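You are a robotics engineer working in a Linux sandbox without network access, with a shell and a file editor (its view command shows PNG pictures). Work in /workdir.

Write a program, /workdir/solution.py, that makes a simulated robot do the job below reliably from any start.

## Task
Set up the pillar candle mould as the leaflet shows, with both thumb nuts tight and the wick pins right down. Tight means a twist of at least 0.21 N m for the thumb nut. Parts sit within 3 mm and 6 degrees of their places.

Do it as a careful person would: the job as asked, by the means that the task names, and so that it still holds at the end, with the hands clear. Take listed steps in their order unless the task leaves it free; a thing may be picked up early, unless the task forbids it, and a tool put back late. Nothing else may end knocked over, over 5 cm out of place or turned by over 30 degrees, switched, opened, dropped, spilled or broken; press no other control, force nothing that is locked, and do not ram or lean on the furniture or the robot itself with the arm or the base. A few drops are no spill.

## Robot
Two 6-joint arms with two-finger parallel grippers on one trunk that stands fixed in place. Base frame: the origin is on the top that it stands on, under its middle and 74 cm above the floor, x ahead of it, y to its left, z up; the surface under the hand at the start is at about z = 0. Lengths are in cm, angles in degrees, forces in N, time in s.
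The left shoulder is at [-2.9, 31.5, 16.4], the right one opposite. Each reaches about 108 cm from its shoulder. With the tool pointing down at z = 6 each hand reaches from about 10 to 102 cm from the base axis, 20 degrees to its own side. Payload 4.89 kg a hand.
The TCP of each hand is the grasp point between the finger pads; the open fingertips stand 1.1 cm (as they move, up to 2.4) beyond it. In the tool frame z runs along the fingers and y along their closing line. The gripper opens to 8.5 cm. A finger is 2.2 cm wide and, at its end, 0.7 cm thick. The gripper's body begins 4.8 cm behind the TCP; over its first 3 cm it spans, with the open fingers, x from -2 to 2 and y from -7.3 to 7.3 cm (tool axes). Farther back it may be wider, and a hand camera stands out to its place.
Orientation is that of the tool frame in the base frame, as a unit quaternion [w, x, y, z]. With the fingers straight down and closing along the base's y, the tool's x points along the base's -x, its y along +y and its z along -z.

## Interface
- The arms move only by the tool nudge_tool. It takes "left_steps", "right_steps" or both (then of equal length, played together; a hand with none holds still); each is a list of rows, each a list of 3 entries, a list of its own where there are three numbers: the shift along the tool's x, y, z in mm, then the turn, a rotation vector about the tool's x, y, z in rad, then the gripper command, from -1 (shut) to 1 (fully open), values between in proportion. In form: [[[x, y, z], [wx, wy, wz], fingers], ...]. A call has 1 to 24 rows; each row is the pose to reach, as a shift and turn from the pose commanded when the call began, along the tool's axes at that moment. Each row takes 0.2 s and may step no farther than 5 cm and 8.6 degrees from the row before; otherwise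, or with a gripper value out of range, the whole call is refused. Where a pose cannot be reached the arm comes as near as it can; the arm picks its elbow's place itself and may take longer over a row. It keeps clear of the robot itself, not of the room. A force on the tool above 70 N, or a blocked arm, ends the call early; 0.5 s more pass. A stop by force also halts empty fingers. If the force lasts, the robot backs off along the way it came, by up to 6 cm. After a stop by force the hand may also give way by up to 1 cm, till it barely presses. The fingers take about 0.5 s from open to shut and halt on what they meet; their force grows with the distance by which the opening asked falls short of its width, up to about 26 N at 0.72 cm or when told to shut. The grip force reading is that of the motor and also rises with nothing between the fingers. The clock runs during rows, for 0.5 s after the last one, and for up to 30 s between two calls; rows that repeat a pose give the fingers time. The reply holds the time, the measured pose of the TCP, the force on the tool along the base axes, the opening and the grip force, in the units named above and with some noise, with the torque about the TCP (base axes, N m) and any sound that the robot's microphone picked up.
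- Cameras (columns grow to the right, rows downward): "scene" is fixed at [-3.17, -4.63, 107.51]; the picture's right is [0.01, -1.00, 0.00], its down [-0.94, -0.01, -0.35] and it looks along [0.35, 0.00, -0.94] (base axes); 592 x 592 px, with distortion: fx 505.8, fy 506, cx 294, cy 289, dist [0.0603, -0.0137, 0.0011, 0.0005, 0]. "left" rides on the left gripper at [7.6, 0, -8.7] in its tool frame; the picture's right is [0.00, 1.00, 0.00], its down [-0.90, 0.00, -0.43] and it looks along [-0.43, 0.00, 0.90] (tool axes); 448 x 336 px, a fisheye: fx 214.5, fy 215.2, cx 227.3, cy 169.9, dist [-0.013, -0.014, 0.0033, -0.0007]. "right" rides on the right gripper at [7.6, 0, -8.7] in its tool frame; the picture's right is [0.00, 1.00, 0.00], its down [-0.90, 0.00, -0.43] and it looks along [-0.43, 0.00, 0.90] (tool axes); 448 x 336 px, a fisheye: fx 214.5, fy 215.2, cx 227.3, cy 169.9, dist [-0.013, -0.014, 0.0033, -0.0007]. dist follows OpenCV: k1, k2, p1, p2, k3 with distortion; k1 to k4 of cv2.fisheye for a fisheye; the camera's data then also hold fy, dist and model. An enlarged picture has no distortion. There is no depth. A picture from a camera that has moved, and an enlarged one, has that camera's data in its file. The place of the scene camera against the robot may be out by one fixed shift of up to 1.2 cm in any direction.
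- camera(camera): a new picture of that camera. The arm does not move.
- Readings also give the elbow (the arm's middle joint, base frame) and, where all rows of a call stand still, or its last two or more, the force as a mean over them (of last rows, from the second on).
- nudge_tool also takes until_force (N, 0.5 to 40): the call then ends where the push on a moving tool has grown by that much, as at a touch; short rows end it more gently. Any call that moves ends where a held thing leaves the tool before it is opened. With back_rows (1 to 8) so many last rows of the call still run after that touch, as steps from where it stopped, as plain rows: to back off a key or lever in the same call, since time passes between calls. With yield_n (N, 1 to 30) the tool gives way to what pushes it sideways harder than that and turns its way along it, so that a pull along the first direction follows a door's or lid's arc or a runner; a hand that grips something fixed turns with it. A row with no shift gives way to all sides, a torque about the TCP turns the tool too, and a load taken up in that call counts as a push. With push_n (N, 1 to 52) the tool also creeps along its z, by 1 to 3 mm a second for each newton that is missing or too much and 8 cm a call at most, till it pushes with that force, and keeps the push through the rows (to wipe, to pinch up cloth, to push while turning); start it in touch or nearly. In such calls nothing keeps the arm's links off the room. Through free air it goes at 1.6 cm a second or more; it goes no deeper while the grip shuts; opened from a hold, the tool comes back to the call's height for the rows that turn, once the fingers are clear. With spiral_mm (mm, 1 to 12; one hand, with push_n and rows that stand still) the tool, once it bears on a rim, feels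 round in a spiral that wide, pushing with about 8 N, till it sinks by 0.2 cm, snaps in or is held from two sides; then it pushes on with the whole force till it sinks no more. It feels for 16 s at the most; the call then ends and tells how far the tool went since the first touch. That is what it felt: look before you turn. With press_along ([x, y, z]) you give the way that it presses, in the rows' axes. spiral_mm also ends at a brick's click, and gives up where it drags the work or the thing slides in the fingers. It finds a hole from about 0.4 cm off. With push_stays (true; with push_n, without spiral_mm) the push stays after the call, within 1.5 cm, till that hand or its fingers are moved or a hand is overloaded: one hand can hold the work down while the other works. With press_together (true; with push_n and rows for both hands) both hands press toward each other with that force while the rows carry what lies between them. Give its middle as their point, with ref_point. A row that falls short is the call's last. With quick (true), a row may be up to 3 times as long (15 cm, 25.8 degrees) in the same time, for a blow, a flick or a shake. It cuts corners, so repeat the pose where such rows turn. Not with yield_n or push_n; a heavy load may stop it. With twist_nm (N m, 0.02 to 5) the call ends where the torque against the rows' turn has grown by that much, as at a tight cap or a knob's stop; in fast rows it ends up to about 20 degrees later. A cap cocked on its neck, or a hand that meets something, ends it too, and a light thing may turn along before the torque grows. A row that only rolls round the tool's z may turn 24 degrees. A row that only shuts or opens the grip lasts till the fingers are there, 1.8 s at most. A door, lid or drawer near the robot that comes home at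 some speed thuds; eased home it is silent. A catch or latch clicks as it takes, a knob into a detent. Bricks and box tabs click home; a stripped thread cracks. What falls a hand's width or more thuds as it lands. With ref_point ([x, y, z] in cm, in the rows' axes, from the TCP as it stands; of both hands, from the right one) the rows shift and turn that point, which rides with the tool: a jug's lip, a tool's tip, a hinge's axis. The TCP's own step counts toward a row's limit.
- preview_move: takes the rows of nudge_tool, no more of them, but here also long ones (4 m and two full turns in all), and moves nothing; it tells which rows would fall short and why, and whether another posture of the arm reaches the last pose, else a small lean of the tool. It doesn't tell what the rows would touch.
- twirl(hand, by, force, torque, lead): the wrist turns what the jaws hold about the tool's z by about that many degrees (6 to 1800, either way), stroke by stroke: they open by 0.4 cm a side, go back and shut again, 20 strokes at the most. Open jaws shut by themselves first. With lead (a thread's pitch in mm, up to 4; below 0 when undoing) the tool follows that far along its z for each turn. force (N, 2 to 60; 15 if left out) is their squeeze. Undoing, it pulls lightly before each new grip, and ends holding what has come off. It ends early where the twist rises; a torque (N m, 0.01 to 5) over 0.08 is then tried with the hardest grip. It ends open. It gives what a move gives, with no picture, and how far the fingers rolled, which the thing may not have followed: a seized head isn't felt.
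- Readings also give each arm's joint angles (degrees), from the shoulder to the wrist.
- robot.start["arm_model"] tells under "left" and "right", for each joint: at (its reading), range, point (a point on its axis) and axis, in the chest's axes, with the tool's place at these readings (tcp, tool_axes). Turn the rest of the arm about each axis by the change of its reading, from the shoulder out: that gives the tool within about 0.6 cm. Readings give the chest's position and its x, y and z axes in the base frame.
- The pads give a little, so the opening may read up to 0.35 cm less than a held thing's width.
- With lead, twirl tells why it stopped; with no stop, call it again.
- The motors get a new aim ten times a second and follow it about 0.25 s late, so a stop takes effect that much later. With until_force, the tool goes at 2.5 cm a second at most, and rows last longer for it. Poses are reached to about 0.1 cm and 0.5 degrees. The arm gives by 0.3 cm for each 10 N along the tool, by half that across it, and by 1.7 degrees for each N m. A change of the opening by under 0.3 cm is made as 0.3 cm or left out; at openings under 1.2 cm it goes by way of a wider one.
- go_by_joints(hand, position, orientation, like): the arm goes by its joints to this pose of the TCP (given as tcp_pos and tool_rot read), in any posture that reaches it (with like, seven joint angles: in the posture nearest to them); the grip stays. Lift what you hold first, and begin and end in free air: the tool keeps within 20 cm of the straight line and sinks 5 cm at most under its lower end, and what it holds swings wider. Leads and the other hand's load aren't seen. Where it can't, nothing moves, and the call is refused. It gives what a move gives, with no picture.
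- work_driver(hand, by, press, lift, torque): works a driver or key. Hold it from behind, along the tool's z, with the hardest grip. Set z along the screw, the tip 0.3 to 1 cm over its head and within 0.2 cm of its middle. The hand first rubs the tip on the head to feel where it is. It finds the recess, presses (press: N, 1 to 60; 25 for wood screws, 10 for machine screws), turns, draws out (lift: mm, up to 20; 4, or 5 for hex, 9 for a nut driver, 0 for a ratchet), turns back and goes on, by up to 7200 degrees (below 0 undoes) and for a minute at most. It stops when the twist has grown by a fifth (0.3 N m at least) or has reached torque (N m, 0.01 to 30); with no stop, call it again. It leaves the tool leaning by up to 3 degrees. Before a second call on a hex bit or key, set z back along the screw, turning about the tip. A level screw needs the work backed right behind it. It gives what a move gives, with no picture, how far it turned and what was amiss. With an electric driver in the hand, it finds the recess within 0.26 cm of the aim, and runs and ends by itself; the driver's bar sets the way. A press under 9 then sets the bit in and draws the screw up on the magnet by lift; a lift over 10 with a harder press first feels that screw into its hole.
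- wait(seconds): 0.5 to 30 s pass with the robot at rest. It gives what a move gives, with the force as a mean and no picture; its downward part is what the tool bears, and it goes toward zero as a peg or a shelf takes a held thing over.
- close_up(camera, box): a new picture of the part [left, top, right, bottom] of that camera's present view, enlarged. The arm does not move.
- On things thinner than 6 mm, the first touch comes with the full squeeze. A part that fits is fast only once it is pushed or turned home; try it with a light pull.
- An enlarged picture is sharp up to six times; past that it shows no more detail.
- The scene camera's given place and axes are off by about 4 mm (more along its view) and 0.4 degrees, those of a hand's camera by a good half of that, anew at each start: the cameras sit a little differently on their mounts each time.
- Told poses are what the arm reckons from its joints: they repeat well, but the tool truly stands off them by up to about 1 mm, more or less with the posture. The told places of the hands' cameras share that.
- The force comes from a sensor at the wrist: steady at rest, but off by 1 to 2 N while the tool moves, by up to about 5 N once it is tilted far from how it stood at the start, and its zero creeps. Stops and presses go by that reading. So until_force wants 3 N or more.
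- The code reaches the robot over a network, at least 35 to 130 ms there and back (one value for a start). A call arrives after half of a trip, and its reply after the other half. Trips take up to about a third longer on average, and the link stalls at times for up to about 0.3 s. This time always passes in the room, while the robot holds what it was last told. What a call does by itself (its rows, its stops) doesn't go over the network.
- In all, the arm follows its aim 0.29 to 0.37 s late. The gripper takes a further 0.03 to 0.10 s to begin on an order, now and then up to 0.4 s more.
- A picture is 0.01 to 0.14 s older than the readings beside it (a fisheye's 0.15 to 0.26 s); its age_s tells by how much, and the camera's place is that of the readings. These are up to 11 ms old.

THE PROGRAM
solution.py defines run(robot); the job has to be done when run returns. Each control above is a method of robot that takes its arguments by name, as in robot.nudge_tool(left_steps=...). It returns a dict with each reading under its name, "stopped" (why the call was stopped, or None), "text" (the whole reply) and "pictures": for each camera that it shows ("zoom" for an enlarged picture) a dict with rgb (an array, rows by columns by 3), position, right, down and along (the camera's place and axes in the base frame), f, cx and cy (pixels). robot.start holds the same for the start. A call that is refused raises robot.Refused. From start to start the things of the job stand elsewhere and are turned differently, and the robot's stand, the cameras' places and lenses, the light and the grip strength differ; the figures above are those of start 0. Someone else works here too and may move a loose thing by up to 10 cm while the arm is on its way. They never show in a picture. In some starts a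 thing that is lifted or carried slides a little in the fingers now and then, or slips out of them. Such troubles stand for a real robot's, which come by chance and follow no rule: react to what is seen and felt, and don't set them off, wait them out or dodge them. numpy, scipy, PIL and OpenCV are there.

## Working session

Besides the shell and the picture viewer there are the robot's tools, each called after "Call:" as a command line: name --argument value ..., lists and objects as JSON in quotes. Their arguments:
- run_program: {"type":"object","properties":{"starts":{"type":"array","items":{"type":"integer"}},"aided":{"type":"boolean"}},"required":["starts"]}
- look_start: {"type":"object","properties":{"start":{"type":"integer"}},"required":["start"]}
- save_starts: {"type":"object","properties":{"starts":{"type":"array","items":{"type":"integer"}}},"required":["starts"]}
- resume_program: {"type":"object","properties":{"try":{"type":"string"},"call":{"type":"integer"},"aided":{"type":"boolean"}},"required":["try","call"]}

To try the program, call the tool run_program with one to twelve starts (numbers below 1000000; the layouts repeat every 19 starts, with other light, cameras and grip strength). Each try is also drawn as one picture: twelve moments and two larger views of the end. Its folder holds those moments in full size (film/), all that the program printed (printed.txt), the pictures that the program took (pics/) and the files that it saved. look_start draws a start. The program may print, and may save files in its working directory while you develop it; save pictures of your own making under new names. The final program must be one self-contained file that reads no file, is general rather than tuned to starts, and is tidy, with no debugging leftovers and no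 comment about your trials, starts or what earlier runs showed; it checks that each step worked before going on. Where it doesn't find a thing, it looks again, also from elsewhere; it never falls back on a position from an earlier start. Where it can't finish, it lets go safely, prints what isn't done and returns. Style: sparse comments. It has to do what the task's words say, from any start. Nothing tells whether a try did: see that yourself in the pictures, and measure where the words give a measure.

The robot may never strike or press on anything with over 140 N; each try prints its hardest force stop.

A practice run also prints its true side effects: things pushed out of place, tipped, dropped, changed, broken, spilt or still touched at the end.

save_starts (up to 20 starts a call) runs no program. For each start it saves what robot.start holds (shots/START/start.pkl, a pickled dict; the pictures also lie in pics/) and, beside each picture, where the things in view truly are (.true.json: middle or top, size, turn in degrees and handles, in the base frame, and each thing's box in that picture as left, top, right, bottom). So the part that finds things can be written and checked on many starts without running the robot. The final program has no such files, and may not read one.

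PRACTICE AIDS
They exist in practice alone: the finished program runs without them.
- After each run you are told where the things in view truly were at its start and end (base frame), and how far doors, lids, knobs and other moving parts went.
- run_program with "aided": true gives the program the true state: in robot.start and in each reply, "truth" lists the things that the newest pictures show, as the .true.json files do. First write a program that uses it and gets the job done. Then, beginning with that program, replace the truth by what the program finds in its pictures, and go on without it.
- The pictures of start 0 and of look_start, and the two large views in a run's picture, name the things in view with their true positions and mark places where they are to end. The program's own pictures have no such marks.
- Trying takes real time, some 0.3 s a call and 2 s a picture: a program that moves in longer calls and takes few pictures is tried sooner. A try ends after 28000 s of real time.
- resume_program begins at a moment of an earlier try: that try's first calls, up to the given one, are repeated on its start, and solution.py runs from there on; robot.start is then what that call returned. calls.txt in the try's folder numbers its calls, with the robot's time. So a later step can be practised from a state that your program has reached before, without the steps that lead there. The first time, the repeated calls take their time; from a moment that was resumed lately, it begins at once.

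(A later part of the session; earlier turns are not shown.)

```bash
cd /workdir && cat dev/p0*.py dev/p1*.py dev/p5*.py
```

```text
from functools import cached_property, lru_cache
from itertools import islice, product, takewhile

import cv2
import numpy as np
from scipy.spatial import ConvexHull
from scipy.spatial.transform import Rotation

# Lengths are in cm, angles in degrees, poses are 4 x 4 matrices.

X, Y, Z = np.eye(3)
inv = np.linalg.inv
norm = np.linalg.norm


def unit(v):
    v = np.asarray(v, float)
    return v / (norm(v, axis=-1, keepdims=True) + 1e-12)


def pose(at=(0, 0, 0), axes=np.eye(3)):
    T = np.eye(4)
    T[:3, :3], T[:3, 3] = axes, at
    return T


def shift(x=0.0, y=0.0, z=0.0):
    return pose((x, y, z))


def turn(axis, degrees):
    return pose(axes=cv2.Rodrigues(unit(axis) * np.radians(degrees))[0])


def twist(d):
    """The pose made of a shift d[:3] and a rotation vector d[3:]."""
    return pose(d[:3], cv2.Rodrigues(np.array(d[3:], float))[0])


def untwist(T):
    return np.r_[T[:3, 3], Rotation.from_matrix(T[:3, :3]).as_rotvec()]


def apply(T, points):
    return points @ T[:3, :3].T + T[:3, 3]


def angle(a, b):
    return np.degrees(np.arccos(np.clip(np.dot(unit(a), unit(b)), -1, 1)))


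def apart(A, B):
    """Distance and angle between two poses."""
    d = untwist(inv(A) @ B)
    return norm(d[:3]), np.degrees(norm(d[3:]))


def heading(T):
    return np.degrees(np.arctan2(T[1, 0], T[0, 0]))


def about(T, motion):
    """T after a motion given in base axes about T's own origin."""
    return pose(T[:3, 3] + motion[:3, 3], motion[:3, :3] @ T[:3, :3])


def align(a, b):
    """The smallest turn that takes direction a to direction b."""
    axis = np.cross(a, b)
    if norm(axis) < 1e-9:
        axis = np.cross(a, (0.6, 0.48, 0.64))
    return turn(axis, angle(a, b))


# ---------------------------------------------------------------- shapes

ROUND = 36
SMOOTH, CREASE, HOLLOW = range(3)


def polygon(sides):
    """Outline by half width, with flats facing along y."""
    a = (np.arange(sides) + 0.5) * 2 * np.pi / sides + np.pi / 2
    return lambda r: np.c_[np.cos(a), np.sin(a)] * r / np.cos(np.pi / sides)


def oblong(length, width, corner):
    """Outline of a rounded rectangle by its outward offset."""
    a = np.radians((np.arange(4)[:, None] * 90 + np.linspace(0, 90, 4)).ravel())
    signs = np.repeat([[1, 1], [-1, 1], [-1, -1], [1, -1]], 4, axis=0)
    centres = signs * [length / 2 - corner, width / 2 - corner]
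    return lambda r: centres + np.c_[np.cos(a), np.sin(a)] * (corner + r)


class Hull:
    """A convex solid."""

    def __init__(self, points):
        self.points = np.asarray(points, float)
        planes = np.unique(ConvexHull(self.points).equations.round(5), axis=0)
        self.normals, self.offsets = planes[:, :3], planes[:, 3]
        low, high = self.points.min(0), self.points.max(0)
        self.centre, self.half = (low + high) / 2, (high - low) / 2

    def distance(self, points):
        return (points @ self.normals.T + self.offsets).max(axis=-1)

    def at_least(self, points):
        """The distance to the box round it."""
        return norm(np.maximum(np.abs(points - self.centre) - self.half, 0), axis=-1)

    def hides(self, points, eye, grow):
        a = points @ self.normals.T + self.offsets - grow
        b = eye @ self.normals.T + self.offsets - grow
        t = a / np.where(np.abs(a - b) < 1e-9, 1e-9, a - b)
        enter = np.where(a > b, t, 0).max(axis=1).clip(0, None)
        leave = np.where(a < b, t, 1).min(axis=1).clip(None, 1)
        return enter < leave


def box(x, y, z):
    return Hull([(a, b, c) for a in x for b in y for c in z])


class Shape:
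    """Samples along the edges of a thing, and convex solids that fill it."""

    def __init__(self, step):
        self.step = step
        self.rows = np.zeros((0, 14))
        self.hulls = []

    def edge(self, a, b, face1, face2, sort, weight):
        n = max(1, round(norm(b - a) / self.step))
        points = a + (np.arange(n)[:, None] + 0.5) / n * (b - a)
        share = min(1.0, norm(b - a) / n / self.step)
        rest = np.r_[unit(b - a), face1, face2, sort, weight * share]
        self.rows = np.vstack([self.rows, np.c_[points, np.tile(rest, (n, 1))]])

    def loft(self, outline, profile, at=(0, 0), ends=(-Z, Z), solid=True, sides=1.0):
        """Sweep a profile of (radius, height, weight of that edge) round an outline."""
        rings = [np.c_[outline(r) + at, np.full(len(outline(r)), z)] for r, z, _ in profile]
        along = np.roll(rings[0], -1, axis=0) - rings[0]
        faces = [unit(np.cross(along, b - a)) for a, b in zip(rings, rings[1:])]
        caps = [np.tile(e, (len(along), 1)) for e in ends]
        beside = [caps[0], *faces, caps[1]]
        count = len(along)
        for i, ring in enumerate(rings):
            for k in range(count if profile[i][2] else 0):
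                a, b = beside[i][k], beside[i + 1][k]
                sort = HOLLOW if np.cross(a, b) @ along[k] > 1e-6 else CREASE
                self.edge(ring[k], ring[(k + 1) % count], a, b, sort, profile[i][2])
        for i, face in enumerate(faces):
            upright = abs(face[0, 2]) < 0.3 and profile[i + 1][1] - profile[i][1] > 0.3
            for k in range(count if upright and sides else 0):
                self.edge(rings[i][k], rings[i + 1][k], face[k - 1], face[k],
                          CREASE if count <= 6 else SMOOTH, sides)
        if solid:
            self.hulls.append(Hull(np.vstack(rings)))
        return self

    def hole(self, outline, radius, height, at=(0, 0), up=1, weight=1.0):
        return self.loft(outline, [(radius, height, weight)], at, (up * Z, up * Z), solid=False)

    def plus(self, other, T):
        """This shape together with another one at pose T."""
        both, rows = Shape(self.step), other.rows.copy()
        rows[:, :12] = (rows[:, :12].reshape(-1, 3) @ T[:3, :3].T).reshape(-1, 12)
        rows[:, :3] += T[:3, 3]
        both.rows = np.vstack([self.rows, rows])
        both.hulls = self.hulls + [Hull(apply(T, h.points)) for h in other.hulls]
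        return both

    @cached_property
    def sparse(self):
        """A few of the samples."""
        rows = self.rows[np.random.default_rng(0).permutation(len(self.rows))]
        smooth = rows[:, 12] == SMOOTH
        share = min(1, 200 / (~smooth).sum())
        return np.vstack([part[:int(share * len(part))] for part in (rows[smooth], rows[~smooth])])

    def seen(self, eye, rows=None):
        """The edge samples that an eye at this place (in the shape's frame) sees."""
        rows = self.rows if rows is None else rows
        to_eye = eye - rows[:, :3]
        front1 = (rows[:, 6:9] * to_eye).sum(1) > 0
        front2 = (rows[:, 9:12] * to_eye).sum(1) > 0
        shows = [front1 != front2, front1 | front2, front1 & front2]
        rows = rows[np.choose(rows[:, 12].astype(int), shows)]
        for hull in self.hulls:
            rows = rows[~hull.hides(rows[:, :3], eye, -0.02)]
        return rows


# ---------------------------------------------------------------- moving

class Mishap(Exception):
    """A step went wrong in a way that another attempt may mend."""


PICTURE = (448, 336)
BALL = unit([p for p in product((-1, 0, 1), repeat=3) if any(p)]) * 1.08


@lru_cache(maxsize=None)
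def fixtures(right, left):
    """The room, with the wall and the shelf at these y."""
    return [(np.eye(4), box(*spans), margin) for *spans, margin in [
        ((-50, 150), (-150, 150), (-10, 0), 0.06),      # table
        ((69, 100), (-150, 150), (0, 150), 0.6),        # walls
        ((-50, 150), (-150, right), (0, 150), 0.6),
        ((34, 100), (left, 150), (0, 150), 0.6),        # shelf
        ((-12, 6.8), (-4, 4), (0, 12), 0.8),            # camera stand
        ((-30, 0.5), (-2, 2), (0, 150), 0.8)]]


def between(A, B, step=1.0):
    """Poses along the straight way from A to B, without A."""
    distance, degrees = apart(A, B)
    d = untwist(inv(A) @ B)
    count = int(max(distance, degrees / 3) / step) + 1
    return [A @ twist(d * k / count) for k in range(1, count + 1)]


def outline(path, count=24):
    """The few poses that trace a path best, without its first."""
    points = np.array([np.r_[T[:3, 3], 12 * T[:3, 0], 12 * T[:3, 2]] for T in path])
    keep = [0, len(path) - 1]
    for _ in range(count - 1):
        line = np.array([np.interp(range(len(path)), keep, column[keep]) for column in points.T])
        keep = sorted({*keep, int(norm(points - line.T, axis=1).argmax())})
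    return [path[k] for k in keep[1:]]


def beads(links):
    """Balls (centre, radius) that cover these links."""
    return np.vstack([np.c_[np.linspace(a, b, round(norm(b - a) / 4) + 2),
                            np.full(round(norm(b - a) / 4) + 2, r)] for a, b, r in links])


def separation(hull, frames, halves):
    """A lower bound of the distance from a hull to each box (frame, half sizes)."""
    axes, centres = frames[:, :3, :3], frames[:, :3, 3]
    reach = (np.abs(hull.normals @ axes) * halves[:, None]).sum(2)
    local = (hull.points - centres[:, None]) @ axes
    return np.maximum((centres @ hull.normals.T + hull.offsets - reach).max(1),
                      (np.maximum(local.min(1), -local.max(1)) - halves).max(1))


class Arm:
    def __init__(self, robot, side):
        self.robot, self.side = robot, side
        self.linkage = Linkage(robot.start, side)
        self.mount = np.eye(4)      # the hand camera's true pose in its told one
        self.lens = robot.start["pictures"][side]
        self.eye = inv(self.read(robot.start).tool) @ View(self.lens, self.mount).told
        self.aloft = upright((36, 10 * self.linkage.sign, 28))
        self.opening = OPEN
        self.load = None            # the thing that is held
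        self.grip = None            # its pose in the tool frame
        self.trail = []             # the way that it has come since it was parked
        self.calibrated = self.parked = False

    def read(self, reply):
        w, *v = reply[self.side + "_tool_rot"]
        self.tool = pose(reply[self.side + "_tcp_pos"], Rotation.from_quat([*v, w]).as_matrix())
        self.q = np.delete(reply[self.side + "_joint angles"], 2)
        self.gap = reply[self.side + "_finger_gap"]
        self.force = np.array(reply[self.side + "_contact_force"])
        self.stopped, self.text = reply["stopped"], reply["text"]
        return self

    def take_in(self, reply):
        """Read a reply, and see that what should be in the hand still is."""
        self.read(reply)
        if self.load:
            self.load.pose = self.tool @ self.grip
            if self.gap < 0.4:
                thing, self.load = self.load, None
                thing.lose()
                raise Mishap(f"the {thing.name} is not in the hand")

    def hand(self, gap=None):
        gap = max(self.gap, self.opening) if gap is None else gap
        return hand(round(float(np.clip(gap, 0, OPEN)), 1))

    def solids(self):
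        links = self.linkage.chain(self.q)[1]
        return ([(np.eye(4), Hull(np.vstack([a + r * BALL, b + r * BALL])), 2.0) for a, b, r in links]
                + [(self.tool, h, 2.0) for h in self.hand()])

    def clearance(self, path, solids, gap=None, load=None, extra=0.0):
        """The least room that the arm, with a load (thing, grip), has along these tool poses.
        It counts in each solid's margins beyond the one that is needed: below zero is too near."""
        joints = [self.linkage.joints(T) for T in path]
        if any(q is None for q in joints):
            return -np.inf
        pieces = [(np.eye(4), h) for h in self.hand(gap)] + ([(load[1], load[0].bounds)] if load else [])
        frames = np.array(path)[:, None] @ np.array([T @ pose(h.centre) for T, h in pieces])
        halves = np.array([h.half for _, h in pieces])
        least, balls = 3.0, []
        for q, boxes in zip(joints[::-2], frames[::-2]):
            links = self.linkage.chain(q)[1]
            own = beads([links[0], (*links[1][:2], 6.5), links[2], links[4]])
            local = (own[:, :3] - boxes[:, None, :3, 3]) @ boxes[:, :3, :3]
            room = norm(np.maximum(np.abs(local) - halves[:, None], 0), axis=2) - own[:, 3]
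            least = min(least, room.min() / 1.5 - 1)
            balls.append(beads(links[1:]))
        balls = np.vstack(balls)
        frames, halves = frames.reshape(-1, 4, 4), np.tile(halves, (len(path), 1))
        for T, hull, margin in solids:
            back = inv(T)
            points = apply(back, balls[:, :3])
            near = hull.at_least(points) - balls[:, 3] < 3
            if near.any():
                room = (np.maximum(hull.distance(points[near]), hull.at_least(points[near])) - balls[near, 3]).min()
                least = min(least, room / max(margin, 0.6) - 1)
            near = hull.at_least(apply(back, frames[:, :3, 3])) - norm(halves, axis=1) < 4 * margin + extra
            if near.any():
                room = separation(hull, back @ frames[near], halves[near]).min()
                least = min(least, (room - extra) / margin - 1)
        return least

    def swings(self, A, B):
        """Two ways from A to B: on a straight line, and as the joints would go."""
        a, b = self.linkage.joints(A), self.linkage.joints(B)
        count = int(max(apart(A, B)[0], np.abs(a - b).max() / 1.5)) + 1
        shares = np.arange(1, count + 1) / count
        curved = [self.linkage.chain(a + k * (b - a))[0] for k in shares]
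        return [pose(A[:3, 3] + k * (B - A)[:3, 3], T[:3, :3]) for k, T in zip(shares, curved)], curved

    def steps(self, rows):
        """These poses as the robot takes them."""
        fingers, steps, last = float(np.clip(2 * self.opening / OPEN - 1, -1, 1)), [], np.zeros(3)
        for d in [untwist(inv(self.tool) @ T) for T in rows]:
            last = min(d[3:], d[3:] - 2 * np.pi * unit(d[3:]), key=lambda w: norm(w - last))
            steps.append([(d[:3] * 10).tolist(), last.tolist(), fingers])
        return {self.side + "_steps": steps}

    def manages(self, path):
        """Whether the robot reckons that the arm can follow this path from where it is."""
        try:
            return "short" not in self.robot.preview_move(**self.steps(outline([self.tool, *path])))["text"]
        except self.robot.Refused:
            return True

    def play(self, rows, **options):
        """Send the tool through these poses, one to a row."""
        for i in range(0, len(rows), 24):
            self.take_in(self.robot.nudge_tool(**self.steps(rows[i:i + 24]), **options))
            if self.stopped:
                break
        return self.stopped

    def follow(self, path, pace=3.5):
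        """Go along a fine path, starting and ending gently."""
        rows, last, stride = [], self.tool, 1.0
        for i, T in enumerate(path):
            ahead = apart(last, path[i + 1]) if i + 1 < len(path) else (np.inf, 0)
            if max(ahead[0], ahead[1] / 2) > min(stride, pace, 1 + 0.5 * (len(path) - i)):
                rows.append(T)
                last, stride = T, stride + 1.0
        if self.play(rows):
            raise Mishap(f"the {self.side} arm {self.stopped}")

    def go(self, T, pace=3.5):
        self.follow(between(self.tool, T), pace)

    def feel(self, T, force=6.0, step=0.25):
        """Go slowly toward T; tells whether something was touched."""
        return bool(self.play(between(self.tool, T, step), until_force=force))

    def press(self, direction, force, rows=6, **options):
        along = (self.tool[:3, :3].T @ direction).tolist()
        self.play([self.tool] * rows, push_n=force, press_along=along, **options)

    def fingers(self, opening):
        self.opening = min(opening, OPEN)
        self.play([self.tool] * 2)

    def rest(self):
        self.take_in(self.robot.wait(seconds=0.5))

    def tiles(self, low, high, size):
        """One view of this part of the picture, made of enlarged squares."""
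        spots = [np.linspace(a, b - size, int(np.ceil((b - a - size) / (0.86 * size))) + 1) if b - a > size
                 else [np.clip((a + b - size) / 2, 0, n - size)] for a, b, n in zip(low, high, PICTURE)]
        boxes = [[int(x), int(y), int(x) + size, int(y) + size] for y in spots[1] for x in spots[0]]
        zooms = [self.robot.close_up(camera=self.side, box=b)["pictures"]["zoom"] for b in boxes]
        zooms = [dict(z, cx=z["cx"] - 0.5, cy=z["cy"] - 0.5) for z in zooms]
        return View(stitch(zooms) if len(zooms) > 1 else zooms[0], self.mount,
                    [(self.tool, h) for h in self.hand(self.gap)[:-2]])

    def panorama(self):
        self.rest()
        view = self.tiles((58, 6), (396, 286), 126)
        view.blinds += [(T, hull) for T, hull, _ in self.solids()[:3]]
        if self.load:
            view.blinds += [(self.load.pose, hull) for hull in self.load.shape.hulls]
        return view

    def look(self, thing, T, border=0.8):
        """An enlarged view of a thing that is expected at pose T."""
        corners = thing.corners + border * np.sign(thing.corners - thing.bounds.centre)
        points = np.vstack([np.linspace(a, b, 5) for a, b in product(corners, corners)])
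        uv = lens(self.lens, apply(inv(self.tool @ self.eye @ self.mount) @ T, points))
        low, high = [end.clip((20, 0), (428, 290)) for end in (uv.min(0), uv.max(0))]
        return self.tiles(low, high, int(np.clip(max(high - low) + 1, 80, 170)))
```

```bash
cd /workdir && cat dev/p3*.py dev/p2*.py; cat dev/x_log.py dev/x_drop.py dev/runmock.sh dev/sub.py
```

```text
# ---------------------------------------------------------------- pictures

class View:
    """A picture, its camera, and the solids (pose, hull) known to block its sight."""

    def __init__(self, picture, mount, blinds=()):
        self.picture, self.mount, self.blinds = picture, mount, list(blinds)
        axes = np.c_[picture["right"], picture["down"], picture["along"]]
        self.told = pose(picture["position"], Rotation.from_matrix(axes).as_matrix())
        self.rgb = np.asarray(picture["rgb"])
        self.f = picture["f"]
        self.tone = np.log(cv2.GaussianBlur(self.rgb.astype(np.float32), (0, 0), 0.8) + 25)

    @property
    def camera(self):
        return self.told @ self.mount

    def lens(self, q):
        return lens(self.picture, q)

    def project(self, points):
        return self.lens(apply(inv(self.camera), points))

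    def inside(self, uv, margin=4):
        h, w = self.rgb.shape[:2]
        return ((uv > margin) & (uv < [w - 1 - margin, h - 1 - margin])).all(axis=-1)

    def clear(self, points, blinds=()):
        """Which of these points are in the picture with nothing known in front."""
        ok = self.inside(self.project(points))
        for T, hull in [*self.blinds, *blinds]:
            if ok.any():
                back = inv(T)
                ok[ok] = ~hull.hides(apply(back, points[ok]), apply(back, self.camera[:3, 3]), 0.04)
        return ok

    def edges(self, uv, normal, reach, keep=6):
        """Offsets and strengths of the best edges along each normal."""
        s = np.arange(-reach - 2, reach + 3, dtype=np.float32)
        lines = []
        for side in (-2.0, 0.0, 2.0):
            at = uv + side * normal[:, ::-1] * [1, -1]
            grid = (at[:, None] + s[None, :, None] * normal[:, None]).astype(np.float32)
            lines.append(cv2.remap(self.tone, grid, None, cv2.INTER_LINEAR,
                                   borderMode=cv2.BORDER_REPLICATE))
        mean = sum(lines) / 3
        g = norm(mean[:, 2:] - mean[:, :-2], axis=2) / 2
        cross = norm(lines[2] - lines[0], axis=2)[:, 2:-2] / 4
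        a, b, c = g[:, :-2], g[:, 1:-1], g[:, 2:]
        sharp = np.clip(b - 1.5 * cross, 0, None)
        strength = np.where((b > a) & (b >= c), sharp ** 2 / (sharp ** 2 + EDGE ** 2), 0)
        offset = s[2:-2] + np.clip(0.5 * (a - c) / (a - 2 * b + c - 1e-9), -0.5, 0.5)
        best = np.argsort(-strength, axis=1)[:, :keep]
        return np.take_along_axis(offset, best, 1), np.take_along_axis(strength, best, 1)


EDGE = 0.025


def lens(picture, q):
    """Pixels of points given in the camera's frame."""
    if picture.get("model") == "fisheye":
        r = np.hypot(q[..., 0], q[..., 1]) + 1e-9
        t = np.arctan2(r, q[..., 2]).clip(0, 1.5)
        k = picture["dist"]
        scale = t * (1 + k[0] * t ** 2 + k[1] * t ** 4 + k[2] * t ** 6 + k[3] * t ** 8) / r
    else:
        scale = 1 / np.maximum(q[..., 2], 1e-3)
    focal = [picture["f"], picture.get("fy", picture["f"])]
    return q[..., :2] * scale[..., None] * focal + [picture["cx"], picture["cy"]]


def stitch(tiles, f=520.0):
    """One wide picture from enlarged ones that were taken from the same place."""
    spans = np.array([[-t["cx"], -t["cy"], t["rgb"].shape[1] - t["cx"], t["rgb"].shape[0] - t["cy"]]
                      for t in tiles]) / np.array([[t["f"]] for t in tiles])
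    low, high = spans[:, :2].min(0).clip(-1.15), spans[:, 2:].max(0).clip(None, 1.15)
    size = tuple(int(n) for n in (high - low) * f)
    cx, cy = -low * f
    total, cover = np.zeros((size[1], size[0], 3), np.float32), np.zeros(size[::-1], np.float32)
    for t in tiles:
        k = f / t["f"]
        M = np.array([[k, 0, cx - k * t["cx"]], [0, k, cy - k * t["cy"]]])
        ramps = [np.minimum(np.arange(n), np.arange(n)[::-1]).clip(0, 40) for n in t["rgb"].shape[:2]]
        weight = cv2.warpAffine(np.outer(*ramps).astype(np.float32), M, size)
        total += weight[..., None] * cv2.warpAffine(np.asarray(t["rgb"], np.float32), M, size,
                                                    borderMode=cv2.BORDER_REPLICATE)
        cover += weight
    rgb = (total / (cover[..., None] + 1e-6)).round().astype(np.uint8)
    return dict(tiles[len(tiles) // 2], rgb=rgb, f=f, cx=cx, cy=cy, valid=cover > 0)


def trace(shape, T, view, reach, blinds=()):
    """Look for the edges of a shape at pose T: per sample, how its pixel moves across the edge
    with the shape's pose and with the camera's mount, and the edges that lie near."""
    camera = view.camera
    rows = shape.seen(apply(inv(T), camera[:3, 3]))
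    rows = rows[view.clear(apply(T, rows[:, :3]), blinds)]
    if len(rows) < 4:
        return None
    world = apply(T, rows[:, :3])
    q = apply(inv(camera), world)
    uv = view.lens(q)
    slope = np.stack([(view.lens(q + 0.01 * e) - uv) / 0.01 for e in (X, Y, Z)], axis=2)
    tangent = np.einsum("nij,nj->ni", slope, rows[:, 3:6] @ (camera[:3, :3].T @ T[:3, :3]).T)
    scale = view.f / norm(q, axis=1)
    normal = unit(tangent[:, ::-1] * [1, -1])
    pull = np.einsum("ni,nij->nj", normal, slope)
    outward = pull @ camera[:3, :3].T
    pixels = int(np.clip(reach * np.median(scale), 3, 45))
    offset, strength = view.edges(uv, normal, pixels)
    return dict(rows=rows, uv=uv, normal=normal, offset=offset, strength=strength, pixels=pixels,
                weight=rows[:, 13] * np.minimum(1, norm(tangent, axis=1) / scale),
                by_pose=np.c_[outward, np.cross(world - T[:3, 3], outward)],
                by_mount=-np.c_[pull, np.cross(q, pull)])


def agreement(miss, strength, width=1.2):
    return (strength * np.exp(-0.5 * (miss / width) ** 2)).max(axis=-1)


def settle(J, traces, spread, moved, chains=24):
    """The step that best lays the samples on edges, under a prior of this spread.
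    Several chains start from different guesses, as parallel edges give false optima."""
    offset, strength, weight = stack(traces, "offset", "strength", "weight")
    width, lean = np.mean([t["pixels"] for t in traces]), moved / spread
    J = (J * spread).astype(np.float32)
    offset, strength = offset.astype(np.float32), strength.astype(np.float32)
    d = np.random.default_rng(0).normal(size=(chains, len(spread))) * width / 1.5
    d /= np.maximum(np.sqrt((J ** 2).mean(0)), width / 1.5) * np.sqrt(len(spread) / 3)
    d[:2] = 0
    first = np.full(chains, max(1.5, width / 4))
    first[0] = max(1.5, width / 2)
    trust = 60 / max(weight.sum(), 60)
    for k in np.linspace(1, 0, 12):
        sigma = (first ** k * 0.9 ** (1 - k)).astype(np.float32)[:, None, None]
        miss = offset - (d.astype(np.float32) @ J.T)[:, :, None]
        near = strength * np.exp(-0.5 * (miss / sigma) ** 2)
        near /= near.sum(2, keepdims=True) + 0.1
        w = near.sum(2) * weight * trust / sigma[:, 0] ** 2
        b = ((near * offset).sum(2) * weight * trust / sigma[:, 0] ** 2) @ J - lean
        A = (w[:, None] * J.T) @ J + np.eye(len(spread))
        d = np.linalg.solve(A, b[:, :, None])[:, :, 0]
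    gain = agreement(offset - (d @ J.T)[:, :, None], strength) @ weight * trust
    return d[np.argmax(gain - 0.25 * ((d + lean) ** 2).sum(1))] * spread


def stack(traces, *keys):
    return [np.concatenate([t[k] for t in traces]) for k in keys]


def fit(shape, T, views, spread, reaches=(0.6, 0.25, 0.1), blinds=(), axes=np.eye(3), pivot=None):
    """Fit a shape's pose to the edges in these views. spread is the doubt of the guess T: three
    shifts along the given axes and three turns about them at the pivot. Gives the pose and a score."""
    spread = np.maximum(np.r_[spread[:3], np.radians(spread[3:])], 1e-5)
    frame, moved = np.kron(np.eye(2), axes), np.zeros(6)
    if pivot is not None:
        frame[:3, 3:] = np.cross(axes.T, T[:3, 3] - pivot).T
    for reach in reaches:
        traces = [t for t in (trace(shape, T, v, reach, blinds) for v in views) if t]
        if not traces:
            return T, 0.0
        d = settle(stack(traces, "by_pose")[0] @ frame, traces, spread, moved)
        T, moved = about(T, twist(frame @ d)), moved + d
    return T, score(shape, T, views, blinds)


def fit_mount(shape, T, views, blinds):
    """Fit a shape that stands on the table together with the mount that these views share."""
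    spread = np.r_[0.5, 0.5, 0.03, np.radians([0.1, 0.1, 1.5]), 0.3, 0.3, 0.3, np.radians([0.3] * 3)]
    mount, moved = views[0].mount, np.zeros(12)
    for reach in (0.8, 0.5, 0.25, 0.1, 0.1):
        traces = [t for t in (trace(shape, T, v, reach, blinds) for v in views) if t]
        if not traces:
            break
        d = settle(np.hstack(stack(traces, "by_pose", "by_mount")), traces, spread, moved)
        T, mount, moved = about(T, twist(d[:6])), mount @ twist(d[6:]), moved + d
        for view in views:
            view.mount = mount
    return T, mount, min(score(shape, T, [v], blinds) for v in views)


def score(shape, T, views, blinds=(), slack=0.0):
    """The share of the shape's visible edges that the pictures bear out.
    Each picture may be off by slack pixels."""
    traces = [t for t in (trace(shape, T, v, 0, blinds) for v in views) if t]
    shifts = np.unique(slack * np.mgrid[-1:1.1:0.5, -1:1.1:0.5].reshape(2, -1).T, axis=0)
    borne = [max(agreement(t["offset"] - (t["normal"] @ s)[:, None], t["strength"]) @ t["weight"] for s in shifts)
             for t in traces]
    return float(sum(borne) / (sum(t["weight"].sum() for t in traces) + 3))

# ---------------------------------------------------------------- arms

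DOWN = pose(axes=np.diag([-1.0, 1.0, -1.0]))
UPPER_ARM, FOREARM, WRIST_OFFSET, WRIST, HAND = 42.5, 39.2, 13.4, 10.0, 24.2
OPEN = 8.5


def upright(at, yaw=0.0, pitch=0.0):
    """A tool pose with the fingers down; at yaw 0 the camera looks along x."""
    return pose(at) @ turn(Z, yaw) @ DOWN @ turn(Y, pitch)


def tip(gap):
    """How far the fingertips stand beyond the TCP."""
    return np.sqrt(5.7 ** 2 - (gap / 2 - 0.6) ** 2) - 3.28


@lru_cache(maxsize=None)
def hand(gap):
    """Boxes round the hand in the tool frame; the camera's come last."""
    t, h = tip(gap), gap / 2
    fingers = [box((-x, x), (s * y0, s * y1), z) for s in (-1, 1) for x, y0, y1, z in [
        (1.1, h, h + 0.7, (t - 3.8, t)),
        (0.8, h + 0.7, h + 1.3, (t - 3.8, t - 0.65)),
        (1.4, h + 0.2, h + 3.3, (t - 5.8, t - 3.8)),
        (1.9, h + 0.2, 5.3 + h / 2, (-4.8, -3.0))]]
    return fingers + [box((-2, 2), (-7.3, 7.3), (-10, -4.8)),
                      box((-3.8, 3.8), (-3.8, 3.8), (-17, -10)),
                      box((-5.3, -3), (-2, 2), (-12, -8.2)),
                      box((3, 8), (-1.3, 1.3), (-14, -11)),
                      box((6.4, 9.9), (-1.5, 1.5), (-11.8, -8.4))]


class Linkage:
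    """Kinematics of one arm in its elbow-up, wrist-down posture."""

    def __init__(self, start, side):
        model = start["arm_model"][side]
        self.shoulder = np.add(model["point"][0], start["chest position"])
        self.sign = 1 if side == "left" else -1
        self.limits = np.delete(model["range"], 2, axis=0) + [4, -4]

    def frame(self, j1):
        a = np.radians(-self.sign * j1)
        return np.array([np.cos(a), np.sin(a), 0]), np.array([-np.sin(a), np.cos(a), 0])

    def joints(self, T):
        """The joint angles for this tool pose, or None."""
        z = T[:3, 2]
        w = T[:3, 3] - HAND * z - self.shoulder
        if np.hypot(w[0], w[1]) < WRIST_OFFSET + 3:
            return None
        along = np.sqrt(w[0] ** 2 + w[1] ** 2 - WRIST_OFFSET ** 2)
        j1 = -np.degrees(self.sign * np.arctan2(w[1], w[0]) + np.arctan2(WRIST_OFFSET, along))
        e, n = self.frame(j1)
        if abs(z @ n) > 0.93:
            return None
        axis = unit(np.cross(z, n))
        a, b = along - WRIST * (axis @ e), w[2] - WRIST * axis[2]
        bend = (a * a + b * b - UPPER_ARM ** 2 - FOREARM ** 2) / (2 * UPPER_ARM * FOREARM)
        if abs(bend) > 0.97:
            return None
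        j3 = np.arccos(bend)
        j2 = np.arctan2(a, b) - np.arctan2(FOREARM * np.sin(j3), UPPER_ARM + FOREARM * bend)
        j4 = j2 + j3 - np.arctan2(-axis[2], axis @ e)
        j5 = np.pi / 2 + self.sign * np.arcsin(z @ n)
        j6 = np.arctan2(self.sign * np.cross(axis, T[:3, 0]) @ z, -axis @ T[:3, 0])
        q = np.r_[j1, np.degrees([j2, j3, j4, j5, j6])]
        return q if ((q > self.limits[:, 0]) & (q < self.limits[:, 1])).all() else None

    def chain(self, q):
        """The tool pose, and the links as (start, end, radius), at these joint angles."""
        e, n = self.frame(q[0])
        side = -self.sign * n
        j2, j23, a, j5, j6 = np.radians([q[1], q[1] + q[2], q[1] + q[2] - q[3], q[4] - 90, q[5]])
        elbow = self.shoulder + UPPER_ARM * (np.sin(j2) * e + np.cos(j2) * Z)
        wrist = elbow + FOREARM * (np.sin(j23) * e + np.cos(j23) * Z)
        axis = np.cos(a) * e - np.sin(a) * Z
        centre = wrist + WRIST_OFFSET * side + WRIST * axis
        z = np.cos(j5) * np.cross(n, axis) + self.sign * np.sin(j5) * n
        x = -np.cos(j6) * axis + self.sign * np.sin(j6) * np.cross(z, axis)
        links = [(self.shoulder * [1, 1, 0], self.shoulder, 7.0),
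                 (self.shoulder, self.shoulder + 14 * side, 8.6),
                 (self.shoulder + 13.8 * side, elbow + 13.8 * side, 6.0),
                 (elbow + 16 * side, elbow, 6.5),
                 (elbow, wrist, 5.0),
                 (wrist - 2 * side, wrist + 15 * side, 4.8),
                 (centre - 12 * axis, centre, 4.8),
                 (centre - 2 * z, centre + 7 * z, 4.5)]
        return pose(centre + HAND * z, np.c_[x, np.cross(z, x), z]), links



# ---- dev only
import pickle, time, os, traceback
from PIL import Image
np.set_printoptions(precision=2, suppress=True, linewidth=170)
LOG = dict(n=0, truth=None, t=0, call=0, t0=time.time())
def things_of(r):
    t = r.get('truth')
    return (t['things'] if isinstance(t, dict) else t) or []
class Spy:
    def __init__(s, robot):
        s.r = robot; s.start = robot.start; s.Refused = robot.Refused
    def __getattr__(s, name):
        def f(**k):
            r = getattr(s.r, name)(**k); LOG['call'] += 1
            if 'truth' in r: LOG['truth'] = things_of(r)
            LOG['t'] = r.get('t', LOG['t'])
            side = k.get('hand') or ('left' if 'left_steps' in k else 'right')
            snd = {a: b for a, b in r.items() if 'sound' in a or 'hear' in a}
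            odd = [l for l in r['text'].split('\n') if any(w in l for w in ('sound', 'thud', 'click', 'crack', 'heard'))]
            if odd: say('!! sound', odd)
            if name == 'twirl' or r.get('stopped') or 'push_n' in k or 'twist_nm' in k or snd:
                say('   ', name, {a: b for a, b in k.items() if 'steps' not in a and a != 'press_along'}, '->', (r.get('stopped') or '')[:(200 if name == 'twirl' else 90)], '|',
                    ' '.join(l for l in r['text'].split('\n') if not l.startswith(('left_', 'right_', 'chest', 't:')))[:400] if name == 'twirl' else '', snd or '',
                    r.get(side + '_tcp_pos'), r.get(side + '_contact_force'), r.get(side + '_finger_gap'))
            return r
        return f
def say(*a):
    with open('log.txt', 'a') as f: print(f"[{LOG['call']} {LOG['t']:.0f}s]", *a, file=f)
_print = print
def print(*a, **k):
    _print(*a, **k)
    if 'file' not in k: say('!!', *a)
def show(T): return f"({T[0,3]:.2f},{T[1,3]:.2f},{T[2,3]:.2f}) y{heading(T):.0f} t{angle(T[:3,2],Z):.1f}"
def error(thing, T):
    tr = [t for t in (LOG['truth'] or []) if 'centre' in t and thing.name.split()[0] in t['name'] and thing.name.split()[-1] in t['name']]
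    mid = apply(T, thing.bounds.centre)
    if not tr: return ''
    t = min(tr, key=lambda t: norm(mid - t['centre']))
    return f"err {mid - t['centre']} tt{t.get('tilt', 0)}"
def overlay(views, items, k=1):
    LOG['n'] += 1
    for j, v in enumerate(views):
        im = np.ascontiguousarray(v.rgb.copy())
        for shape, T, blinds in items:
            t = trace(shape, T, v, 0, blinds)
            if t:
                for p, s in zip(t['uv'], agreement(t['offset'], t['strength'])):
                    cv2.circle(im, (int(p[0] * 16), int(p[1] * 16)), 14, (0, 255, 0) if s > .4 else (255, 0, 0), -1, cv2.LINE_AA, 4)
        Image.fromarray(im).save(f"v{LOG['n']:03d}_{j}.jpg", quality=80)
    return LOG['n']
def wrap(cls, name):
    def deco(g):
        f = getattr(cls, name); setattr(cls, name, lambda s, *a, **k: g(f, s, *a, **k))
    return deco
@wrap(Arm, 'look')
def _(f, s, *a, **k):
    LOG['view'] = f(s, *a, **k); return LOG['view']
@wrap(Bench, 'watch')
def _(f, s, thing, *a, **k):
    T, q = f(s, thing, *a, **k)
    say(f"#{overlay([LOG['view']], [(thing.shape, T, s.blinds(thing))])} watch", thing.name, show(T), f'q={q:.2f}', 'mv', np.array(apart(thing.pose, T)), error(thing, T))
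    return T, q
@wrap(Job, 'regard')
def _(f, s, *a, **k):
    g = s.arm.grip; t = s.arm.load; r = f(s, *a, **k); T = t.pose
    if t in s.seals:
        S_ = s.arm.tool @ np.diag([1, min(1, s.arm.gap / (t.width if lean(s.arm.grip) < 90 else 2 * t.bounds.half[1])), 1, 1]) @ inv(s.arm.tool); T = S_ @ T
    say(f"#{overlay([LOG['view']], [(t.shape, T, s.blinds(t))])} regard", t.name, show(T), f"q={score(t.shape, T, [LOG['view']], s.blinds(t)):.2f} gap {s.arm.gap}",
        'dg', untwist(inv(g) @ s.arm.grip) * [1, 1, 1, 57, 57, 57], error(t, T))
    return r
@wrap(Bench, 'identify')
def _(f, s, things, sketches, *a, **k):
    miss = [t for t in things if t.pose is None]; t0 = time.process_time(); res = f(s, things, sketches, *a, **k)
    views = [x.view for x in sketches]
    for t in miss:
        say('  identify', t.name, 'MISSING' if t.pose is None else f'{show(t.pose)} q={score(t.distant, t.pose, views, s.blinds(t), 1.5):.2f} ' + error(t, t.pose))
    if any(t.width for t in miss):
        say(f"#{overlay(views, [(t.distant, t.pose, s.blinds(t)) for t in s.known()])} identified cpu {time.process_time() - t0:.0f}", [t.name for t in res])
    return res
@wrap(Bench, 'calibrate')
def _(f, s):
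    f(s); say('calibrated', s.arm.side, untwist(s.arm.mount) * [1, 1, 1, 57, 57, 57], show(s.base.pose), error(s.base, s.base.pose))
@wrap(Job, 'take')
def _(f, s, thing, T, grip):
    say('TAKE', s.arm.side, thing.name, show(T), f'lean {lean(grip):.0f}'); return f(s, thing, T, grip)
@wrap(Job, 'insert')
def _(f, s, thing, T):
    say('INSERT', thing.name, show(T)); return f(s, thing, T)
@wrap(Job, 'set_down')
def _(f, s):
    say('SET DOWN', s.arm.load.name); return f(s)
@wrap(Job, 'shove')
def _(f, s, thing):
    m = thing.middle; r = f(s, thing); say('!! SHOVE', s.arm.side, thing.name, r, m, thing.last); return r
@wrap(Job, 'persist')
def _(f, s, what, *a):
    try: pickle.dump(dict(things=[(t.pose, t.seat, t.last) for t in (s.base, *s.parts, *s.props)], mounts=[(x.mount, x.calibrated, x.parked) for x in s.arms], arm=s.arm.side), open(f"state{LOG['call']}.pkl", 'wb'))
    except Exception: pass
    say('==', what, f"real {time.time() - LOG['t0']:.0f} cpu {time.process_time():.0f}"); return f(s, what, *a)
_run = run
def run(robot):
    try: _run(Spy(robot))
    except Exception: say(traceback.format_exc()); raise
    say('END', f"real {time.time() - LOG['t0']:.0f} cpu {time.process_time():.0f}")


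# ---- dev only: forced drops
DROPS = dict(seal=0.35, tube=0.35, bar=0.7, nut=0.8, pin=0.8)
RNG = None
@wrap(Job, 'take')
def _(f, s, thing, T, grip):
    global RNG
    if RNG is None: RNG = np.random.default_rng(int(np.asarray(s.robot.start['pictures']['scene']['rgb'])[::7, ::7].sum()))
    LOG['fuse'] = None
    if not getattr(thing, 'fell', 0) and RNG.random() < DROPS[thing.kind]:
        LOG['fuse'] = int(RNG.integers(8, 48))
    return f(s, thing, T, grip)
@wrap(Arm, 'play')
def _(f, s, rows, **o):
    if s.load and LOG.get('fuse') is not None and not o and apart(s.tool, rows[-1])[0] > 0.05:
        if LOG['fuse'] < len(rows):
            k = min(LOG['fuse'], len(rows) - 1); LOG['fuse'] = None; thing = s.load; thing.fell = 1
            if k > 5: f(s, rows[:k - 5]); rows = rows[k - 5:]; k = 5
            wide = float(2 * min(OPEN, s.gap + 1.0) / OPEN - 1)
            steps = [untwist(inv(s.tool) @ T) for T in rows[:k + 2]]
            steps = [[(d[:3] * 10).tolist(), d[3:].tolist(), -1 if i < k else wide] for i, d in enumerate(steps)]
            steps += [[*steps[-1][:2], wide]] * 2
            s.read(s.robot.nudge_tool(**{s.side + '_steps': steps}))
            say('!! FORCED DROP', thing.name, show(s.tool @ s.grip))
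            return f(s, [s.tool] * 2)
        LOG['fuse'] -= len(rows)
    return f(s, rows, **o)
@wrap(Job, 'steps')
def _(f, s):
    return [st for st in f(s) if 'tighten' not in st[0] and 'running' not in st[0]]

cd /workdir/dev
f(){ grep -v unreach | uniq -c | cut -c7-200 | sed 's/R:clba R:thnu[/0-9]* R:thnu[/0-9]* R:wipi[/0-9]* R:wipi[/0-9]* R:wipi.*/ok/'; }
( (timeout 250 python3 -u mock.py 0 1 2 3 4 5 6 7 8 9 2>&1;  SEED=1 timeout 120 python3 -u mock.py 5 7 12 14 15 16 2>&1) | f > /tmp/o1 & (timeout 250 python3 -u mock.py 10 11 12 13 14 15 16 17 18 2>&1; SEED=2 timeout 120 python3 -u mock.py 5 7 12 14 15 16 2>&1) | f > /tmp/o2; wait); cat /tmp/o1 /tmp/o2 | head -60
def sub(f,a,b):
    f='/workdir/dev/'+f;s=open(f).read(); assert s.count(a)==1,(f,a,s.count(a)); open(f,'w').write(s.replace(a,b))
```

```bash
cd /workdir && ls | head -30; ls -d */020_* 020_* 2>/dev/null; cat dev/off.py; cat dev/lg.py
```

```text
__pycache__
dev
dev_bak6
mont.py
pics
runs
shots
solution.py
start0
runs/020_start114
runs/020_start115
runs/020_start116
runs/020_start118
runs/020_start120
runs/020_start121
runs/020_start124
runs/020_start126
runs/020_start128
runs/020_start130
## context 5
parks fixed, travel via aloft, route detour, lifted(), restings(); mock OK on all layouts.
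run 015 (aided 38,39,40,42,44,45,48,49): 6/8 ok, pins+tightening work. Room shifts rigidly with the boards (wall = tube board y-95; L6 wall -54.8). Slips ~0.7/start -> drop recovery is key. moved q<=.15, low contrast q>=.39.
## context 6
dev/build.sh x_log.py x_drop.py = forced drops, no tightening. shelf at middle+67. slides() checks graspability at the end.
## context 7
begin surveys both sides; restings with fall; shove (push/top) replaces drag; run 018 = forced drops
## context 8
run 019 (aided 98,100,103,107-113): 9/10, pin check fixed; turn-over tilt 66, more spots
# offline helpers: job_at(run, call), view_at(job, run, call, side)
from mock import *
import os
def calls(run): return [(int(l.split()[0]),l.split()[3]) for l in open(f'/workdir/runs/{run}/calls.txt') if l[0].isdigit()]
def job_at(run,call):
    n=int(run.split('start')[1]);r=Robot(n%19);j=r.job=Job(r);r.P={}
    fs=sorted((int(f.split('state')[1][:-4]),f) for f in glob.glob(f'/workdir/runs/{run}/state*.pkl'))
    s=pickle.load(open([f for k,f in fs if k<=call][-1],'rb'))
    for t,(T,seat,last) in zip((j.base,*j.parts,*j.props),s['things']): t.pose,t.seat,t.last=T,seat,last
    for a,(m,c,p) in zip(j.arms,pickle.load(open(fs[-1][1],'rb'))['mounts']): a.mount,a.calibrated=m,c
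    for a in j.arms:
        a.tool=upright(PARKS[a.side][0]);a.q=a.linkage.joints(a.tool);a.parked=True
    return j
def view_at(j,run,call,side,gap=8.5):
    C=calls(run);zs=[k for k,n in C if n=='close_up'];fs=sorted(glob.glob(f'/workdir/runs/{run}/pics/*zoom.png'),key=lambda f:int(os.path.basename(f).split('_')[0]))
    assert len(zs)==len(fs),(len(zs),len(fs));i=max(i for i,k in enumerate(zs) if k<=call);a=i
    while a and zs[a-1]==zs[a]-1:a-=1
    Z_=[loadpic(f) for f in fs[a:i+1]];Z_=[dict(z,cx=z['cx']-.5,cy=z['cy']-.5) for z in Z_]
    arm=j.left if side=='left' else j.right;j.arm=arm
    v=View(stitch(Z_) if len(Z_)>1 else Z_[0],arm.mount);arm.tool=v.told@inv(arm.eye);arm.gap=gap
    v.blinds=[(arm.tool,h) for h in arm.hand(gap)[:-2]];return v
def show(T): return f"({T[0,3]:.2f},{T[1,3]:.2f},{T[2,3]:.2f}) y{heading(T):.0f} t{angle(T[:3,2],Z):.1f}"
def sketches_at(j,run,call,side,n=3):
    C=calls(run);zs=[k for k,m in C if m=='close_up' and k<=call];ends=[k for k in zs if k+1 not in zs and k-8 in zs and k-4 in zs and k-1 in zs][-n:];out=[]
    for e in ends:
        v=view_at(j,run,e,side);out.append(Sketch(v))
    return out
import sys,re,glob
# lg.py RUN [from] [to] [-a]
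a=[x for x in sys.argv[1:] if x!='-a'];full='-a' in sys.argv
lo,hi=(int(a[1]) if len(a)>1 else 0),(int(a[2]) if len(a)>2 else 10**9)
for d in sorted(glob.glob('/workdir/runs/'+a[0])):
    print('#####',d.split('/')[-1]);last=None
    for l in open(d+'/log.txt'):
        m=re.match(r'\[(\d+) ',l)
        if m and not lo<=int(m[1])<=hi:continue
        l=l.rstrip().replace('the force on the tool changed by as much as was asked; the c','touch').replace('nudge_tool ','').replace('the commanded pose is now the measured one','').replace('stopped in row','row')
        l=re.sub(r' +',' ',l).replace('[ ','[').replace(' ]',']')
        q=re.search(r'q=([\d.]+)',l);e=re.search(r'err \[([^\]]*)\]',l)
        big=e and max(abs(float(x)) for x in e[1].split())>.25
        if full or '!!' in l or 'SET DOWN' in l or 'MISSING' in l or 'twirl' in l or 'END' in l or not m or big or ('TAKE' in l and 'lean 0' not in l) or ('watch' in l and float(q[1])<.5) or ('regard' in l and float(q[1])<.31) or 'blocked' in l:
            k=re.sub(r'^\[.*?\]','',l)
            if k!=last:print(l[:200] if 'twirl' not in l else l[:330])
            last=k
```

```bash
cd /workdir && for d in runs/020_*; do echo $d $(grep -c '!!' $d/log.txt) $(tail -1 $d/printed.txt | cut -c1-100); done; python3 dev/lg.py '020_start115' | cut -c1-170 | tail -45
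```

```text
runs/020_start114 22 The mould is set up.
runs/020_start115 40 Not done: setting the square tube's wick pin.
runs/020_start116 8 The mould is set up.
runs/020_start118 20 The mould is set up.
runs/020_start120 11 The mould is set up.
runs/020_start121 29 Not done: placing the hexagonal seal, placing the square seal, placing the round tube, placing the h
runs/020_start124 14 The mould is set up.
runs/020_start126 20 The mould is set up.
runs/020_start128 83 Not done: setting the hexagonal tube's wick pin, setting the square tube's wick pin.
runs/020_start130 11 The mould is set up.
[3497 2591s] #231 watch wick pin (23.83,-4.35,2.79) y40 t0.7 q=0.16 mv [0.26 0.64] err [-5.02 -4.31 1.29] tt1
[3534 2610s] identify wick pin MISSING
[3707 2728s] !! setting the square tube's wick pin: the wick pin is nowhere to be seen
[3713 2739s] #238 watch wick pin (23.91,-4.08,1.96) y40 t3.1 q=0.11 mv [0.44 3.2] err [-5.01 -4.38 0.45] tt1
[3714 2739s] #239 watch wick pin (23.80,-4.29,2.86) y40 t0.9 q=0.17 mv [0.31 0.92] err [-5.12 -4.37 1.36] tt1
[3751 2758s] identify wick pin MISSING
[3924 2873s] !! setting the square tube's wick pin: the wick pin is nowhere to be seen
[3930 2885s] #246 watch wick pin (23.99,-4.36,1.83) y40 t1.4 q=0.10 mv [0.35 1.39] err [-4.85 -4.48 0.33] tt1
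[3931 2885s] #247 watch wick pin (23.97,-4.27,3.18) y40 t1.7 q=0.16 mv [0.64 1.72] err [-5.09 -4.27 1.68] tt1
[3968 2905s] identify wick pin MISSING
[4141 3018s] !! setting the square tube's wick pin: the wick pin is nowhere to be seen
[4147 3029s] #254 watch wick pin (23.73,-4.30,1.31) y40 t0.6 q=0.10 mv [0.27 0.65] err [-5.22 -4.28 -0.19] tt1
[4148 3029s] #255 watch wick pin (23.84,-4.26,2.71) y40 t1.1 q=0.15 mv [0.16 1.13] err [-5.08 -4.37 1.21] tt1
[4185 3049s] identify wick pin MISSING
[4358 3160s] !! setting the square tube's wick pin: the wick pin is nowhere to be seen
[4364 3172s] #262 watch wick pin (23.88,-4.36,1.36) y40 t1.3 q=0.09 mv [0.25 1.37] err [-5.15 -4.32 -0.14] tt1
[4365 3172s] #263 watch wick pin (23.79,-4.23,3.03) y40 t0.5 q=0.16 mv [0.47 0.49] err [-5.1 -4.28 1.53] tt1
[4402 3191s] identify wick pin MISSING
[4575 3307s] !! setting the square tube's wick pin: the wick pin is nowhere to be seen
[4581 3318s] #270 watch wick pin (23.86,-4.22,1.84) y40 t2.6 q=0.11 mv [0.28 2.67] err [-5.29 -4.25 0.33] tt1
[4582 3318s] #271 watch wick pin (23.89,-4.24,2.76) y40 t1.1 q=0.16 mv [0.22 1.15] err [-5.06 -4.34 1.26] tt1
[4619 3338s] identify wick pin MISSING
[4792 3450s] !! setting the square tube's wick pin: the wick pin is nowhere to be seen
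[4798 3461s] #278 watch wick pin (23.72,-4.32,1.45) y40 t1.2 q=0.09 mv [0.18 1.28] err [-5.26 -4.4 -0.05] tt1
[4799 3461s] #279 watch wick pin (24.01,-4.25,2.79) y40 t1.0 q=0.14 mv [0.3 1.06] err [-4.97 -4.3 1.29] tt1
[4836 3481s] identify wick pin MISSING
[5009 3597s] !! setting the square tube's wick pin: the wick pin is nowhere to be seen
[5015 3608s] #286 watch wick pin (23.81,-4.32,2.23) y40 t1.5 q=0.15 mv [0.68 1.54] err [-4.98 -4.42 0.72] tt1
[5016 3608s] #287 watch wick pin (23.85,-4.25,2.79) y40 t1.1 q=0.16 mv [0.24 1.2] err [-5.09 -4.35 1.29] tt1
[5053 3627s] identify wick pin MISSING
[5226 3742s] !! setting the square tube's wick pin: the wick pin is nowhere to be seen
[5232 3754s] #294 watch wick pin (23.82,-4.14,1.41) y40 t0.4 q=0.10 mv [0.17 0.39] err [-5.11 -4.11 -0.09] tt1
[5233 3754s] #295 watch wick pin (23.78,-4.33,2.79) y40 t0.8 q=0.16 mv [0.26 0.7] err [-5.05 -4.3 1.29] tt1
[5270 3773s] identify wick pin MISSING
[5443 3886s] !! setting the square tube's wick pin: the wick pin is nowhere to be seen
[5449 3897s] #302 watch wick pin (23.82,-4.42,2.15) y40 t1.3 q=0.14 mv [0.62 1.25] err [-4.97 -4.48 0.65] tt1
[5450 3897s] #303 watch wick pin (23.99,-4.35,2.82) y40 t1.7 q=0.16 mv [0.33 1.74] err [-5.06 -4.4 1.32] tt1
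[5487 3916s] identify wick pin MISSING
[5660 4029s] !! setting the square tube's wick pin: the wick pin is nowhere to be seen
[5666 4041s] #310 watch wick pin (23.86,-4.33,1.67) y40 t1.8 q=0.08 mv [0.16 1.87] err [-5.21 -4.27 0.17] tt1
[5667 4041s] #311 watch wick pin (23.87,-4.09,2.84) y40 t1.1 q=0.16 mv [0.31 1.12] err [-5.02 -4.2 1.34] tt1
[5704 4061s] identify wick pin MISSING
[5877 4176s] !! setting the square tube's wick pin: the wick pin is nowhere to be seen
[5880 4184s] !! Not done: setting the square tube's wick pin.
[5880 4184s] END real 6146 cpu 893
```

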